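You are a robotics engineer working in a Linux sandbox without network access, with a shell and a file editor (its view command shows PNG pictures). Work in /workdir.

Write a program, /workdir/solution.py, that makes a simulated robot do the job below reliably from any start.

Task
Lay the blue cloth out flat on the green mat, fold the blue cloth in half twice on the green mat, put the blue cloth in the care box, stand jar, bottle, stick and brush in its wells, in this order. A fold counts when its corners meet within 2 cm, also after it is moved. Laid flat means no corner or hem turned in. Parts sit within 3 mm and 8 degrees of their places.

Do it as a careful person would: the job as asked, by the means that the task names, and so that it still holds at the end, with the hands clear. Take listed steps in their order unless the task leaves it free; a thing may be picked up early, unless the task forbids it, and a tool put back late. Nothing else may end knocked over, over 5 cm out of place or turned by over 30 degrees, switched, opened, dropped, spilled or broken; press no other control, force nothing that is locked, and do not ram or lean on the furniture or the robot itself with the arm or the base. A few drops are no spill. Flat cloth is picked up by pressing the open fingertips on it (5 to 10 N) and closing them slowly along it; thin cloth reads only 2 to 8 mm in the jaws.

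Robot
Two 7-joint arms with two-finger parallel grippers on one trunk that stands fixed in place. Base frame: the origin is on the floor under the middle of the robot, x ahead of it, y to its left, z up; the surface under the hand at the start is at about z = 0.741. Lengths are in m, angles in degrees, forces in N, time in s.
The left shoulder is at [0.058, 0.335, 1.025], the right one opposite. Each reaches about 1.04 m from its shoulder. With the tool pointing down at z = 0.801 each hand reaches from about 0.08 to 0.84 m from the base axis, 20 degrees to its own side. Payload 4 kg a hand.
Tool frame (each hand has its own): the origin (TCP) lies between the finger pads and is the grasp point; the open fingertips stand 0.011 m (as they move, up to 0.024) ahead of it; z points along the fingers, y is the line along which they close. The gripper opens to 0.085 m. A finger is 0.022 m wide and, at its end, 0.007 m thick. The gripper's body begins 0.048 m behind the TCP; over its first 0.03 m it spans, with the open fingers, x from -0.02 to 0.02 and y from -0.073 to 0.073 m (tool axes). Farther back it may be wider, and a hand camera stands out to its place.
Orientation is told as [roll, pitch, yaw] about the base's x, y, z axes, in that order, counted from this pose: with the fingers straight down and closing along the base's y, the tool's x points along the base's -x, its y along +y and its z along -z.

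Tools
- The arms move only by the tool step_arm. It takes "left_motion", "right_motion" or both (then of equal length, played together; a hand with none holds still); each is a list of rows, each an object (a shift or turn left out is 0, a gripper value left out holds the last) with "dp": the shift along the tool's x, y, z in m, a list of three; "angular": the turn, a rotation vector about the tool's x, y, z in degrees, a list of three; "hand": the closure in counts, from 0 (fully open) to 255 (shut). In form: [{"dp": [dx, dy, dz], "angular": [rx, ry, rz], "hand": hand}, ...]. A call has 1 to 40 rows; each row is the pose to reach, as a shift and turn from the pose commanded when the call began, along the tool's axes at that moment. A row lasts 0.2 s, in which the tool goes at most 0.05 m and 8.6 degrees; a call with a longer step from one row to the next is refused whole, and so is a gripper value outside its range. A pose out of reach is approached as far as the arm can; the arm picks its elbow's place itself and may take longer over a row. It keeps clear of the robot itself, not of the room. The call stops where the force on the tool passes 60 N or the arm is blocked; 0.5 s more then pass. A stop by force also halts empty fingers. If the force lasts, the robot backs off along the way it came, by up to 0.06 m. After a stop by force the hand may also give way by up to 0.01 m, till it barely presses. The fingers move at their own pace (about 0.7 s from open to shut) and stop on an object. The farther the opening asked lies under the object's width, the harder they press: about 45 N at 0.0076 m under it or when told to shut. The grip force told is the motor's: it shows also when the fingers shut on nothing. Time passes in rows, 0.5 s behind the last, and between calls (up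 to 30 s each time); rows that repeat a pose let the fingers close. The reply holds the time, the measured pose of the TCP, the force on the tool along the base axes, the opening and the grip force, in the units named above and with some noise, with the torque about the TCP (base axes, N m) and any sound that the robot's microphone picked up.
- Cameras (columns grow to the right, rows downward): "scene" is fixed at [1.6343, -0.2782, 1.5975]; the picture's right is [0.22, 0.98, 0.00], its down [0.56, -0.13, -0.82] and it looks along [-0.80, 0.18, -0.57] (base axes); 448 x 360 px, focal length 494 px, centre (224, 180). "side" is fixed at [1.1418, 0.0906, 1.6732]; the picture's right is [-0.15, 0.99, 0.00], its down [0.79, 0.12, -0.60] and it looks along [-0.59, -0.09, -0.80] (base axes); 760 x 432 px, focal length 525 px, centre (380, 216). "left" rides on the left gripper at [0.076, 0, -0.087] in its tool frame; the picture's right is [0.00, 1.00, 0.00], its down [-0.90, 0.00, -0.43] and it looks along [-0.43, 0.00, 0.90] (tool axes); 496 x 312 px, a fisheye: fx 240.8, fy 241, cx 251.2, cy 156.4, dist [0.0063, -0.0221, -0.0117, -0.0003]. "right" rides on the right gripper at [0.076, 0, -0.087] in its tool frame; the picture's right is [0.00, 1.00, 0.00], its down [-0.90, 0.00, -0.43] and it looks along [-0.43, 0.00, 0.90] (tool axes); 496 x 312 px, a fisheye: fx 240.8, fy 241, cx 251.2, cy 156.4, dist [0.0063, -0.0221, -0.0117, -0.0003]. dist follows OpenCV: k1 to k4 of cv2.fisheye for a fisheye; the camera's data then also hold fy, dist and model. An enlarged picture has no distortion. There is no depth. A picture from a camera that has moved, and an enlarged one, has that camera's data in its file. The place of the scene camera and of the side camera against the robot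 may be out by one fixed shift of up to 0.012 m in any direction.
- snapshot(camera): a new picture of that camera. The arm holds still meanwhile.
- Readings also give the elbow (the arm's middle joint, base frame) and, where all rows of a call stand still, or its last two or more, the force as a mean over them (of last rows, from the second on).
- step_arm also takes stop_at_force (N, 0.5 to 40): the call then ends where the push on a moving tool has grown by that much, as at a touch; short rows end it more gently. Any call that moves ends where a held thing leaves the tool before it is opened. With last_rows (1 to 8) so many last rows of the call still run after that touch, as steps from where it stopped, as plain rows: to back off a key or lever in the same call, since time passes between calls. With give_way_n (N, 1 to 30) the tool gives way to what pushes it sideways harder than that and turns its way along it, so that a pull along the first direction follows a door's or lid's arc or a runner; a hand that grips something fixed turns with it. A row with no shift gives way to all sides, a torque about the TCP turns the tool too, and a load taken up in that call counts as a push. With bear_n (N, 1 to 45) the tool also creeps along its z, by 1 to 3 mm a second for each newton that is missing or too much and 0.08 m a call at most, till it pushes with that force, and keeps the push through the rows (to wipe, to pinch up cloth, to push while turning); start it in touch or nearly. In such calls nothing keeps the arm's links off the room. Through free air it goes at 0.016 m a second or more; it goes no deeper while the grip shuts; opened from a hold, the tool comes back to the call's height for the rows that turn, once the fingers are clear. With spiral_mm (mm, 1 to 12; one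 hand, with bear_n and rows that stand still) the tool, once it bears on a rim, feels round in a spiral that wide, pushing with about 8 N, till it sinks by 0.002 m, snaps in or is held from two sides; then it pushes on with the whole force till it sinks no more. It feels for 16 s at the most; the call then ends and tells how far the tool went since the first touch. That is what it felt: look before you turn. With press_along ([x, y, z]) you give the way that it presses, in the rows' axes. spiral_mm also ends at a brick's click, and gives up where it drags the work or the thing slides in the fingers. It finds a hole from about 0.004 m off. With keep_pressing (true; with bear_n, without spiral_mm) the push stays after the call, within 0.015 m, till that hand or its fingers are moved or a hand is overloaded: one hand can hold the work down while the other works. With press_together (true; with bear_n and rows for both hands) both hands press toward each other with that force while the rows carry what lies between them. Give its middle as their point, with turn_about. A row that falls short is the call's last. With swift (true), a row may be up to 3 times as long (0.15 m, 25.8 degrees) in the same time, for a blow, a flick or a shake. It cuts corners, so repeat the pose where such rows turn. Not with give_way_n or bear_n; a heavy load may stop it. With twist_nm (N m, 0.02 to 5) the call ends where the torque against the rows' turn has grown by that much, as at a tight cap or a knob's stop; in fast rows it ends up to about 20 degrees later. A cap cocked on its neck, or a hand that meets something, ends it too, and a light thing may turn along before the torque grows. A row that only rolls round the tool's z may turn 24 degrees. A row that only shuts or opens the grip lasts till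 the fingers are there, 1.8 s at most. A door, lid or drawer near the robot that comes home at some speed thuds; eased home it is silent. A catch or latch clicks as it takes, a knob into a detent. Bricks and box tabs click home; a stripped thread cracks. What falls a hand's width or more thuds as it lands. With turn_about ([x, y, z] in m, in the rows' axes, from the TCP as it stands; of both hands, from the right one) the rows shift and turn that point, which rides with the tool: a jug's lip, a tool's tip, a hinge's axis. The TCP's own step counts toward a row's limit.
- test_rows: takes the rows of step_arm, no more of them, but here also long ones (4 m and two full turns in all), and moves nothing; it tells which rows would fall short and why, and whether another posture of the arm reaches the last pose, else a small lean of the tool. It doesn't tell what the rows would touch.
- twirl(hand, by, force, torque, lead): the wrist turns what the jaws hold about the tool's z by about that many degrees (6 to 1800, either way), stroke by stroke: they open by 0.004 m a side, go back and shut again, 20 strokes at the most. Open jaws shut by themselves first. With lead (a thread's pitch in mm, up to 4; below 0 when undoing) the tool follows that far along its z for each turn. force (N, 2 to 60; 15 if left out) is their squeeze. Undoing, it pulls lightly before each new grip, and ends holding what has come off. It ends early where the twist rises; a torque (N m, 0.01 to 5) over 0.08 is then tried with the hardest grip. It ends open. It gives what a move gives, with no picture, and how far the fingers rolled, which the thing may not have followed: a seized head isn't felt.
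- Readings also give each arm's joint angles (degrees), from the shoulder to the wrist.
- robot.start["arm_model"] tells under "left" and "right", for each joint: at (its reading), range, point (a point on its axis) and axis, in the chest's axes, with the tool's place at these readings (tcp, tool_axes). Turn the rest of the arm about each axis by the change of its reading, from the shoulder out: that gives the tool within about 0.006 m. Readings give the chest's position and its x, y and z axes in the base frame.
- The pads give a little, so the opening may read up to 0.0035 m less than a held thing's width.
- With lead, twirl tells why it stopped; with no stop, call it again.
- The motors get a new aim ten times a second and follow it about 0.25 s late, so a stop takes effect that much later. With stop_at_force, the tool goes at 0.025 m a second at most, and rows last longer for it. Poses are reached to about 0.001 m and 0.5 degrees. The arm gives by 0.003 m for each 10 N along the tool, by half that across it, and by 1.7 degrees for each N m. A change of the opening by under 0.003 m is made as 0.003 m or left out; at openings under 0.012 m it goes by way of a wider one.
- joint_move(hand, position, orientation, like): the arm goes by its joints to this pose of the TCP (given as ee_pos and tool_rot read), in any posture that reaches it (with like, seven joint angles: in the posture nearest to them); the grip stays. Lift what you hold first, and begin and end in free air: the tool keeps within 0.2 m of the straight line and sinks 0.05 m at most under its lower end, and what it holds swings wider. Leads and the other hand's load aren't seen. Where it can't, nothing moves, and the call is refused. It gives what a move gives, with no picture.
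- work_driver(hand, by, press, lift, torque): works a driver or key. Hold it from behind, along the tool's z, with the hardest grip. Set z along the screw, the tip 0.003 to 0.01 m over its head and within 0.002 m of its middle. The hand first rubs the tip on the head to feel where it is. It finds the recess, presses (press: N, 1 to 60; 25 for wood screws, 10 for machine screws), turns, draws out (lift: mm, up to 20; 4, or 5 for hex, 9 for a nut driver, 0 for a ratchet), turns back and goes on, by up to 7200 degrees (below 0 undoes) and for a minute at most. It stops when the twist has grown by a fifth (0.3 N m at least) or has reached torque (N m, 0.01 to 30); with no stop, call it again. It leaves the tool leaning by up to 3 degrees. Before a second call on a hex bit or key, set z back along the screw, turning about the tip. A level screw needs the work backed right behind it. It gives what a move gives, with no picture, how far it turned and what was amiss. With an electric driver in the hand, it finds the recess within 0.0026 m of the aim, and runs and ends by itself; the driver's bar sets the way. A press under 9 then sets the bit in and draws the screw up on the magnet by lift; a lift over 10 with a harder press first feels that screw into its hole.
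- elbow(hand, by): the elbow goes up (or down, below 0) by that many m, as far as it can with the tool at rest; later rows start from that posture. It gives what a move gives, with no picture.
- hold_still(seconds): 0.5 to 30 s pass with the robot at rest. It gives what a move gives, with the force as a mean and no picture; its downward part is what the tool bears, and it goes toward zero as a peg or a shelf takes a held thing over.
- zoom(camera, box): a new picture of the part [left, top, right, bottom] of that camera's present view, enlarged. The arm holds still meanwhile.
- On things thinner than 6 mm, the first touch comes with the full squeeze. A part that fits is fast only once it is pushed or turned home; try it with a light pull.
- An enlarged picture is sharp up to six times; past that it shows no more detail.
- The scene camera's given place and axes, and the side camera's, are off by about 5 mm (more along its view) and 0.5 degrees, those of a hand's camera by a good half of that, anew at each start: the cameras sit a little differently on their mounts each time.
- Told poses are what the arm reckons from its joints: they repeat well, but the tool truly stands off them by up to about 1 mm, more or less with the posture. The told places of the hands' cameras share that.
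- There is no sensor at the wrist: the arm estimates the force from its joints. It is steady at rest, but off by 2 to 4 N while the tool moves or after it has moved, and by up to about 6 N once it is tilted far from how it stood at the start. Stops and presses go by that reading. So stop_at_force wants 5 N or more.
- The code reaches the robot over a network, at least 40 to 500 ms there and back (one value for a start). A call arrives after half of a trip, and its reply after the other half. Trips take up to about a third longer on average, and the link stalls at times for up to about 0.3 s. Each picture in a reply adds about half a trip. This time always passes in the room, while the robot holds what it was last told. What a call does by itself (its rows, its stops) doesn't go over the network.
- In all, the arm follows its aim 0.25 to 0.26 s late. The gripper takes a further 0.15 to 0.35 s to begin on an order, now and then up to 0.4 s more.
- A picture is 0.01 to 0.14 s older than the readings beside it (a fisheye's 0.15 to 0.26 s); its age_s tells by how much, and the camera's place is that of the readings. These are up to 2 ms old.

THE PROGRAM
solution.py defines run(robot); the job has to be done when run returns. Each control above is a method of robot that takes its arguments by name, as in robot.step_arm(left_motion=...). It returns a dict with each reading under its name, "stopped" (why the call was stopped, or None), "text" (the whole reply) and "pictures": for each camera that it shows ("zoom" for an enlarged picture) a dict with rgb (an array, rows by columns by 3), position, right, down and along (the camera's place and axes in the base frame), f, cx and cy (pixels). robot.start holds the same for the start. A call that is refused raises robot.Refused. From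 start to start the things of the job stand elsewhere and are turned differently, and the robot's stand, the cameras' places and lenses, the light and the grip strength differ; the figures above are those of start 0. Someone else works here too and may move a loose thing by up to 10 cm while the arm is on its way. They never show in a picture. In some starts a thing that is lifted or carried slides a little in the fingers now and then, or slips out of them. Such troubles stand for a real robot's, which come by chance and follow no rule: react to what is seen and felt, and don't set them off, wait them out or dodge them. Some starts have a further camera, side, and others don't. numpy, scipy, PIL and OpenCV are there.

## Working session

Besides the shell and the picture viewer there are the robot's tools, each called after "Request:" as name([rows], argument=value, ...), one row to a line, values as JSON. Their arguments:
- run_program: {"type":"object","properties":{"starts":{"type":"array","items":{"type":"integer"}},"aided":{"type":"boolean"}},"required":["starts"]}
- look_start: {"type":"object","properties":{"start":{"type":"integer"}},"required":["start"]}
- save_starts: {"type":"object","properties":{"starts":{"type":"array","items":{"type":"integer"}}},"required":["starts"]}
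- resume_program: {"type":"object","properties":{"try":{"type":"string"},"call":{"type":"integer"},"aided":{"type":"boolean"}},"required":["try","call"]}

Start 0 reads:
time: 0.0
left_ee_pos: [0.4671, 0.2784, 1.0412]
left_tool_rot: [0.0, -0.1, 0.0]
left_contact_force: [0.0, 0.0, 0.0]
left_torque: [0.0, 0.0, 0.0]
left_grip_width: 0.0852
left_grip_force: 0.1
left_joint angles: [-19.5, 18.2, -36.1, 89.4, 10.9, 75.9, 162.0]
left_elbow: [0.1781, 0.379, 1.4261]
right_ee_pos: [0.4552, -0.0656, 1.0771]
right_tool_rot: [0.0, 0.0, 0.0]
right_contact_force: [0.0, 0.0, 0.0]
right_torque: [0.0, 0.0, 0.0]
right_grip_width: 0.0852
right_grip_force: 0.1
right_joint angles: [22.6, 23.9, -17.9, 71.6, 7.2, 85.5, 140.4]
right_elbow: [0.218, -0.2701, 1.41]
chest position: [0.0, -0.0, 1.0248]
chest axes: [[1.0, -0.0002, 0.0], [0.0002, 1.0, 0.0], [0.0, 0.0, 1.0]]
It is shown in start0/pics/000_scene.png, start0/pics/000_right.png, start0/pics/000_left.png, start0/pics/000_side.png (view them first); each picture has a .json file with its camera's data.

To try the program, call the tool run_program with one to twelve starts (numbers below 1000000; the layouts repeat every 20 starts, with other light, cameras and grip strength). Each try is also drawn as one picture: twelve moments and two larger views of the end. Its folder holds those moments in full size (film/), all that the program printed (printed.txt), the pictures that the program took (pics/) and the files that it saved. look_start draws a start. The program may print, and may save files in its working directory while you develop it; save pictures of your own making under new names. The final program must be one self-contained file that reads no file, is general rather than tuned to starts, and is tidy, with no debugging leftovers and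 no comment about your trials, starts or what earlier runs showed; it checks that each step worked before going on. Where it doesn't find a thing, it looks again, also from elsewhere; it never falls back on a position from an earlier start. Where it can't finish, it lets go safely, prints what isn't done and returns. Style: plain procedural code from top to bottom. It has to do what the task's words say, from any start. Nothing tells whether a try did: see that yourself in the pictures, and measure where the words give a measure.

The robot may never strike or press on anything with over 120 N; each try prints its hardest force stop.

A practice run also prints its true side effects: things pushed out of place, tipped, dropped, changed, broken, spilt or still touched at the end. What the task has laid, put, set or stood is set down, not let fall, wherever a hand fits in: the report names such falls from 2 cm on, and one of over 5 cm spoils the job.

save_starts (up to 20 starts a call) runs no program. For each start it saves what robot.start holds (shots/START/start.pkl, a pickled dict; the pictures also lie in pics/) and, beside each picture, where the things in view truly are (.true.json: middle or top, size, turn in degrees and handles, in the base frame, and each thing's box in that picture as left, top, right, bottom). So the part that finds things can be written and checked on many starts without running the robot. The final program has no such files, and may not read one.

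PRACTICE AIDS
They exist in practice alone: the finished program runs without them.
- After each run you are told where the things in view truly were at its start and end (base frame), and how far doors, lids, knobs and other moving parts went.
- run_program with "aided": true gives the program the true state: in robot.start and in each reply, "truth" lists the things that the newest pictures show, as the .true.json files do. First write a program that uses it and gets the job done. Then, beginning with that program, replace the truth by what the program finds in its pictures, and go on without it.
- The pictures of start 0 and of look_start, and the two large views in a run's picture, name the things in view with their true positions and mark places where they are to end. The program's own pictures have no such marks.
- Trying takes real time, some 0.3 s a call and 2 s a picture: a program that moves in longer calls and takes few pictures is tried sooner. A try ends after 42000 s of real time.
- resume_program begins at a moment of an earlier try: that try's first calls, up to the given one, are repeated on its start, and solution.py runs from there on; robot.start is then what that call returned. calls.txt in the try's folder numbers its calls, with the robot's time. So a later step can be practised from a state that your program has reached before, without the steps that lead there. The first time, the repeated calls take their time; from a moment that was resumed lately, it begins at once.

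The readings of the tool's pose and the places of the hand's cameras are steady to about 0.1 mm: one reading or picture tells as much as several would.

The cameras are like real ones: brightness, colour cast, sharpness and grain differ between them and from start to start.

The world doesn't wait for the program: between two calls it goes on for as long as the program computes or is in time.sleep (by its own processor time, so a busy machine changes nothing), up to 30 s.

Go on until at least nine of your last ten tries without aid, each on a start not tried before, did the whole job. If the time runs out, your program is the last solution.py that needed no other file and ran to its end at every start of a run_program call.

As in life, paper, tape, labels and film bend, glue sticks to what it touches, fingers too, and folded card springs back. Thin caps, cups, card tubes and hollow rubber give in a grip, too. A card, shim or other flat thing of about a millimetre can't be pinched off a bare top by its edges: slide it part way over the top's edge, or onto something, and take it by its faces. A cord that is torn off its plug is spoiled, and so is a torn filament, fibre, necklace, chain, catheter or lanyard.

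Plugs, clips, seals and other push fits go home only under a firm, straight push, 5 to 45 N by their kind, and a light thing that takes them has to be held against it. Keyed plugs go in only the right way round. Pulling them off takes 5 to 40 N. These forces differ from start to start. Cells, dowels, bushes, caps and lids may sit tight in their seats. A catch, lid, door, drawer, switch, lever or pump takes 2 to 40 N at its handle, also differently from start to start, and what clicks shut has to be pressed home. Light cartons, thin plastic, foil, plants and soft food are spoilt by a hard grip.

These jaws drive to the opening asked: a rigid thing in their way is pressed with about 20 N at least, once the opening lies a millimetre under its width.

```bash
cd /workdir; ls -laR . | head -50; nproc; free -g; python3 -c "import cv2, scipy, numpy; print(cv2.__version__, scipy.__version__, numpy.__version__)"; for f in start0/pics/*.json; do echo $f; cat $f; echo; done
```

```text
.:
total 16
drwxr-xr-x  4 agent agent 4096 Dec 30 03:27 .
drwxr-xr-x 22 root  root  4096 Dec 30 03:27 ..
drwxr-xr-x  2 agent agent 4096 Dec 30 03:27 pics
drwxr-xr-x  3 agent agent 4096 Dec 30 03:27 start0

./pics:
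total 8
drwxr-xr-x 2 agent agent 4096 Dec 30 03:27 .
drwxr-xr-x 4 agent agent 4096 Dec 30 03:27 ..

./start0:
total 12
drwxr-xr-x 3 agent agent 4096 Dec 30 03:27 .
drwxr-xr-x 4 agent agent 4096 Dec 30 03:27 ..
drwxr-xr-x 2 agent agent 4096 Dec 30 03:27 pics

./start0/pics:
total 1048
drwxr-xr-x 2 agent agent   4096 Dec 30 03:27 .
drwxr-xr-x 3 agent agent   4096 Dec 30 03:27 ..
-rw-r--r-- 1 agent agent    272 Jan  1  1970 000_left.json
-rw-r--r-- 1 agent agent 195395 Jan  1  1970 000_left.png
-rw-r--r-- 1 agent agent    276 Jan  1  1970 000_right.json
-rw-r--r-- 1 agent agent 208970 Jan  1  1970 000_right.png
-rw-r--r-- 1 agent agent    197 Jan  1  1970 000_scene.json
-rw-r--r-- 1 agent agent 247364 Jan  1  1970 000_scene.png
-rw-r--r-- 1 agent agent    196 Jan  1  1970 000_side.json
-rw-r--r-- 1 agent agent 385051 Jan  1  1970 000_side.png
2
               total        used        free      shared  buff/cache   available
Mem:               3           0           3           0           0           3
Swap:              0           0           0
4.12.0 1.16.1 2.3.5
start0/pics/000_left.json
{"position": [0.3911, 0.2779, 1.1282], "right": [-0.0004, 1.0, -0.0009], "down": [0.902, 0.0008, 0.4317], "along": [0.4317, -0.0006, -0.902], "f": 240.8, "cx": 251.2, "cy": 156.4, "fy": 241.0, "dist": [0.0063, -0.0221, -0.0117, -0.0003], "model": "fisheye", "age_s": 0.19}
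start0/pics/000_right.json
{"position": [0.3796, -0.0657, 1.1625], "right": [0.0004, 1.0, -0.0004], "down": [0.9028, -0.0001, 0.4301], "along": [0.4301, -0.0004, -0.9028], "f": 240.8, "cx": 251.2, "cy": 156.4, "fy": 241.0, "dist": [0.0063, -0.0221, -0.0117, -0.0003], "model": "fisheye", "age_s": 0.254}
start0/pics/000_scene.json
{"position": [1.6343, -0.2782, 1.5975], "right": [0.2212, 0.9752, 0.0], "down": [0.5597, -0.127, -0.8189], "along": [-0.7986, 0.1812, -0.5739], "f": 494.5, "cx": 224.0, "cy": 180.0, "age_s": 0.033}
start0/pics/000_side.json
{"position": [1.1418, 0.0906, 1.6732], "right": [-0.1477, 0.989, 0.0], "down": [0.7922, 0.1183, -0.5987], "along": [-0.5921, -0.0884, -0.801], "f": 524.7, "cx": 380.0, "cy": 216.0, "age_s": 0.076}
```

View /workdir/start0/pics/000_scene.png

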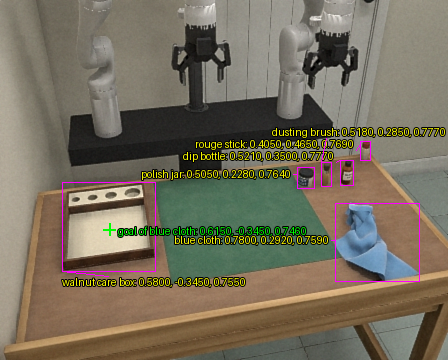

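View /workdir/start0/pics/000_side.png

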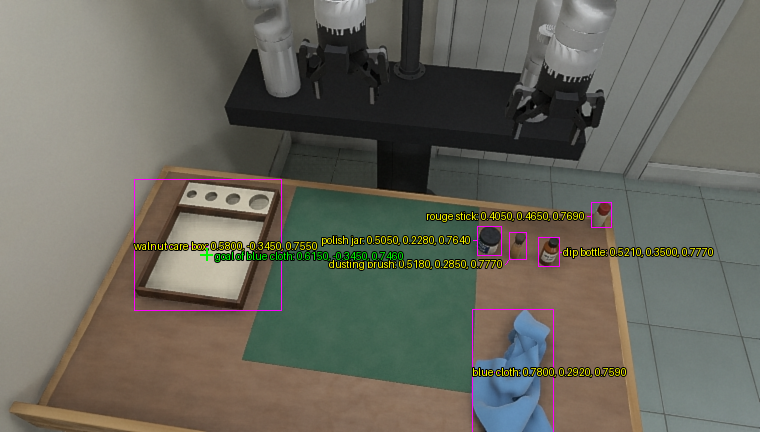

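View /workdir/start0/pics/000_left.png

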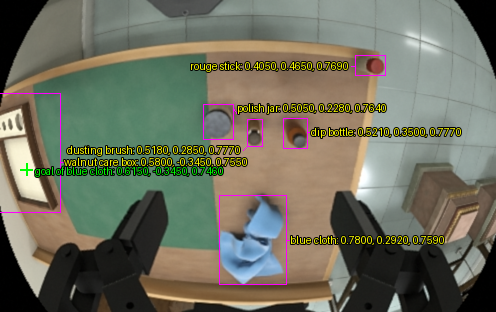

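View /workdir/start0/pics/000_right.png

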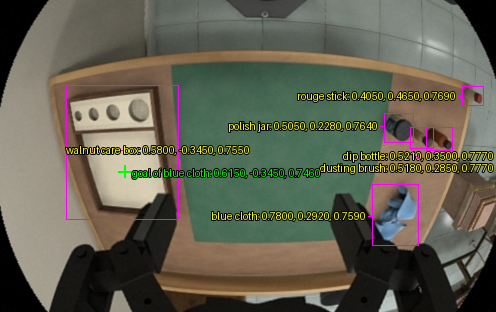

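Request:
save_starts(starts=[0,1,2,3,4,5,6,7,8,9,10,11,12,13,14,15,16,17,18,19])

```text
shots/0: start.pkl, pics/000_scene.true.json, pics/000_right.true.json, pics/000_left.true.json, pics/000_side.true.json
shots/1: start.pkl, pics/000_scene.true.json, pics/000_right.true.json, pics/000_left.true.json, pics/000_side.true.json
shots/2: start.pkl, pics/000_scene.true.json, pics/000_right.true.json, pics/000_left.true.json, pics/000_side.true.json
shots/3: start.pkl, pics/000_scene.true.json, pics/000_right.true.json, pics/000_left.true.json, pics/000_side.true.json
shots/4: start.pkl, pics/000_scene.true.json, pics/000_right.true.json, pics/000_left.true.json, pics/000_side.true.json
shots/5: start.pkl, pics/000_scene.true.json, pics/000_right.true.json, pics/000_left.true.json, pics/000_side.true.json
shots/6: start.pkl, pics/000_scene.true.json, pics/000_right.true.json, pics/000_left.true.json, pics/000_side.true.json
shots/7: start.pkl, pics/000_scene.true.json, pics/000_right.true.json, pics/000_left.true.json, pics/000_side.true.json
shots/8: start.pkl, pics/000_scene.true.json, pics/000_right.true.json, pics/000_left.true.json, pics/000_side.true.json
shots/9: start.pkl, pics/000_scene.true.json, pics/000_right.true.json, pics/000_left.true.json, pics/000_side.true.json
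shots/10: start.pkl, pics/000_scene.true.json, pics/000_right.true.json, pics/000_left.true.json, pics/000_side.true.json
shots/11: start.pkl, pics/000_scene.true.json, pics/000_right.true.json, pics/000_left.true.json, pics/000_side.true.json
shots/12: start.pkl, pics/000_scene.true.json, pics/000_right.true.json, pics/000_left.true.json, pics/000_side.true.json
shots/13: start.pkl, pics/000_scene.true.json, pics/000_right.true.json, pics/000_left.true.json, pics/000_side.true.json
shots/14: start.pkl, pics/000_scene.true.json, pics/000_right.true.json, pics/000_left.true.json, pics/000_side.true.json
shots/15: start.pkl, pics/000_scene.true.json, pics/000_right.true.json, pics/000_left.true.json, pics/000_side.true.json
shots/16: start.pkl, pics/000_scene.true.json, pics/000_right.true.json, pics/000_left.true.json, pics/000_side.true.json
shots/17: start.pkl, pics/000_scene.true.json, pics/000_right.true.json, pics/000_left.true.json, pics/000_side.true.json
shots/18: start.pkl, pics/000_scene.true.json, pics/000_right.true.json, pics/000_left.true.json, pics/000_side.true.json
shots/19: start.pkl, pics/000_scene.true.json, pics/000_right.true.json, pics/000_left.true.json, pics/000_side.true.json
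```

```bash
cd /workdir; ls -R shots/0 shots/1; cat shots/0/pics/000_scene.true.json; echo; python3 -c "
import pickle
s=pickle.load(open('shots/0/start.pkl','rb'))
for k,v in s.items():
    if k=='pictures':
        for c,p in v.items(): print(c,{kk:(vv.shape if hasattr(vv,'shape') else vv) for kk,vv in p.items()})
    else: print(k, v)
"
```

```text
shots/0:
pics
start.pkl

shots/0/pics:
000_left.json
000_left.png
000_left.true.json
000_right.json
000_right.png
000_right.true.json
000_scene.json
000_scene.png
000_scene.true.json
000_side.json
000_side.png
000_side.true.json

shots/1:
pics
start.pkl

shots/1/pics:
000_left.json
000_left.png
000_left.true.json
000_right.json
000_right.png
000_right.true.json
000_scene.json
000_scene.png
000_scene.true.json
000_side.json
000_side.png
000_side.true.json
{"time_s": 0.0, "things": [{"name": "blue cloth", "centre": [0.78, 0.292, 0.759], "corners": [[0.925, 0.266, 0.754], [0.91, 0.366, 0.741], [0.654, 0.3, 0.767], [0.661, 0.288, 0.741]], "top_z": 0.802, "own_corners": [[0.661, 0.288, 0.741], [0.763, 0.268, 0.741], [0.91, 0.366, 0.741], [0.758, 0.218, 0.741]], "lies_open": 0.27, "box": [335, 203, 419, 281]}, {"name": "green mat", "top": [0.61, 0.0, 0.741], "size": [0.42, 0.42], "yaw": -90.0}, {"name": "care box", "top": [0.615, -0.345, 0.746], "size": [0.2, 0.201], "yaw": -90.0}, {"name": "polish jar", "centre": [0.505, 0.228, 0.764], "size": [0.044, 0.044, 0.046], "yaw": 25.0, "tilt": 2, "foot_top_z": [0.74, 0.787], "box": [297, 167, 314, 188]}, {"name": "dip bottle", "centre": [0.521, 0.35, 0.777], "size": [0.03, 0.03, 0.074], "yaw": 100.0, "tilt": 0, "foot_top_z": [0.74, 0.814], "box": [340, 160, 353, 185]}, {"name": "rouge stick", "centre": [0.405, 0.465, 0.769], "size": [0.025, 0.025, 0.058], "yaw": -119.0, "tilt": 0, "foot_top_z":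 [0.74, 0.798], "box": [360, 141, 370, 160]}, {"name": "dusting brush", "centre": [0.518, 0.285, 0.777], "size": [0.02, 0.02, 0.074], "yaw": -69.0, "tilt": 0, "foot_top_z": [0.74, 0.814], "box": [321, 162, 331, 186]}, {"name": "walnut care box", "centre": [0.58, -0.345, 0.755], "size": [0.214, 0.286, 0.03], "yaw": -90.0, "tilt": 0, "foot_top_z": [0.74, 0.77], "box": [62, 182, 155, 271]}]}
stopped None
text time: 0.0
left_ee_pos: [0.4671, 0.2784, 1.0412]
left_tool_rot: [0.0, -0.1, 0.0]
left_contact_force: [0.0, 0.0, 0.0]
left_torque: [0.0, 0.0, 0.0]
left_grip_width: 0.0852
left_grip_force: 0.1
left_joint angles: [-19.5, 18.2, -36.1, 89.4, 10.9, 75.9, 162.0]
left_elbow: [0.1781, 0.379, 1.4261]
right_ee_pos: [0.4552, -0.0656, 1.0771]
right_tool_rot: [0.0, 0.0, 0.0]
right_contact_force: [0.0, 0.0, 0.0]
right_torque: [0.0, 0.0, 0.0]
right_grip_width: 0.0852
right_grip_force: 0.1
right_joint angles: [22.6, 23.9, -17.9, 71.6, 7.2, 85.5, 140.4]
right_elbow: [0.218, -0.2701, 1.41]
chest position: [0.0, -0.0, 1.0248]
chest axes: [[1.0, -0.0002, 0.0], [0.0002, 1.0, 0.0], [0.0, 0.0, 1.0]]
time 0.0
left_ee_pos [0.4671, 0.2784, 1.0412]
left_tool_rot [0.0, -0.1, 0.0]
left_contact_force [0.0, 0.0, 0.0]
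left_torque [0.0, 0.0, 0.0]
left_grip_width 0.0852
left_grip_force 0.1
left_joint angles [-19.5, 18.2, -36.1, 89.4, 10.9, 75.9, 162.0]
left_elbow [0.1781, 0.379, 1.4261]
right_ee_pos [0.4552, -0.0656, 1.0771]
right_tool_rot [0.0, 0.0, 0.0]
right_contact_force [0.0, 0.0, 0.0]
right_torque [0.0, 0.0, 0.0]
right_grip_width 0.0852
right_grip_force 0.1
right_joint angles [22.6, 23.9, -17.9, 71.6, 7.2, 85.5, 140.4]
right_elbow [0.218, -0.2701, 1.41]
chest position [0.0, -0.0, 1.0248]
chest axes [[1.0, -0.0002, 0.0], [0.0002, 1.0, 0.0], [0.0, 0.0, 1.0]]
scene {'position': (3,), 'right': (3,), 'down': (3,), 'along': (3,), 'f': 494.5, 'cx': 224.0, 'cy': 180.0, 'age_s': 0.033, 'rgb': (360, 448, 3)}
right {'position': (3,), 'right': (3,), 'down': (3,), 'along': (3,), 'f': 240.8, 'cx': 251.2, 'cy': 156.4, 'fy': 241.0, 'dist': (4,), 'model': 'fisheye', 'age_s': 0.254, 'rgb': (312, 496, 3)}
left {'position': (3,), 'right': (3,), 'down': (3,), 'along': (3,), 'f': 240.8, 'cx': 251.2, 'cy': 156.4, 'fy': 241.0, 'dist': (4,), 'model': 'fisheye', 'age_s': 0.19, 'rgb': (312, 496, 3)}
side {'position': (3,), 'right': (3,), 'down': (3,), 'along': (3,), 'f': 524.7, 'cx': 380.0, 'cy': 216.0, 'age_s': 0.076, 'rgb': (432, 760, 3)}
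arm_model {'left': {'at': [-19.46, 18.17, -36.08, 89.43, 10.89, 75.87, 162.05], 'range': [[-175.0, 175.0], [-126.0, 126.0], [-175.0, 175.0], [2.0, 145.0], [-175.0, 175.0], [-117.0, 117.0], [-175.0, 175.0]], 'point': [[0.06, 0.33, -0.1284], [0.0582, 0.3351, 0.0], [0.1179, 0.3629, 0.1999], [0.1782, 0.3787, 0.401], [0.3689, 0.3105, 0.3516], [0.4666, 0.2787, 0.3259], [0.4668, 0.2784, 0.1584]], 'axis': [[0.0, 0.0, -1.0], [-0.3331, 0.9429, 0.0], [0.294, 0.1039, 0.9501], [0.2584, 0.9484, -0.1837], [0.9231, -0.2985, -0.2426], [0.3076, 0.9515, -0.0003], [0.0014, -0.0008, -1.0]], 'slides': [False, False, False, False, False, False, False], 'tcp': [0.467, 0.2783, 0.0164], 'tool_axes': [[-1.0, -0.0007, -0.0014], [-0.0007, 1.0, -0.0008], [0.0014, -0.0008, -1.0]]}, 'right': {'at': [22.61, 23.9, -17.86, 71.64, 7.16, 85.54, 140.4], 'range': [[-175.0, 175.0], [-126.0, 126.0], [-175.0, 175.0], [2.0, 145.0], [-175.0, 175.0], [-117.0, 117.0], [-175.0, 175.0]], 'point': [[0.06, -0.33, -0.1284], [0.0621, -0.335, 0.0], [0.1432, -0.3081, 0.1923], [0.2179, -0.2704, 0.3855], [0.374, -0.133, 0.37], [0.4553, -0.0656, 0.3618], [0.4551, -0.0655, 0.1943]], 'axis': [[0.0, 0.0, 1.0], [-0.3845, 0.9231, 0.0], [-0.3739, -0.1558, -0.9143], [-0.6249, 0.7708, 0.1243], [-0.7682, -0.6354, 0.078], [-0.6373, 0.7706, 0.0], [0.0002, 0.0002, 1.0]], 'slides': [False, False, False, False, False, False, False], 'tcp': [0.4551, -0.0655, 0.0523], 'tool_axes': [[-1.0, 0.0002, 0.0002], [0.0002, 1.0, -0.0002], [-0.0002, -0.0002, -1.0]]}}
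```

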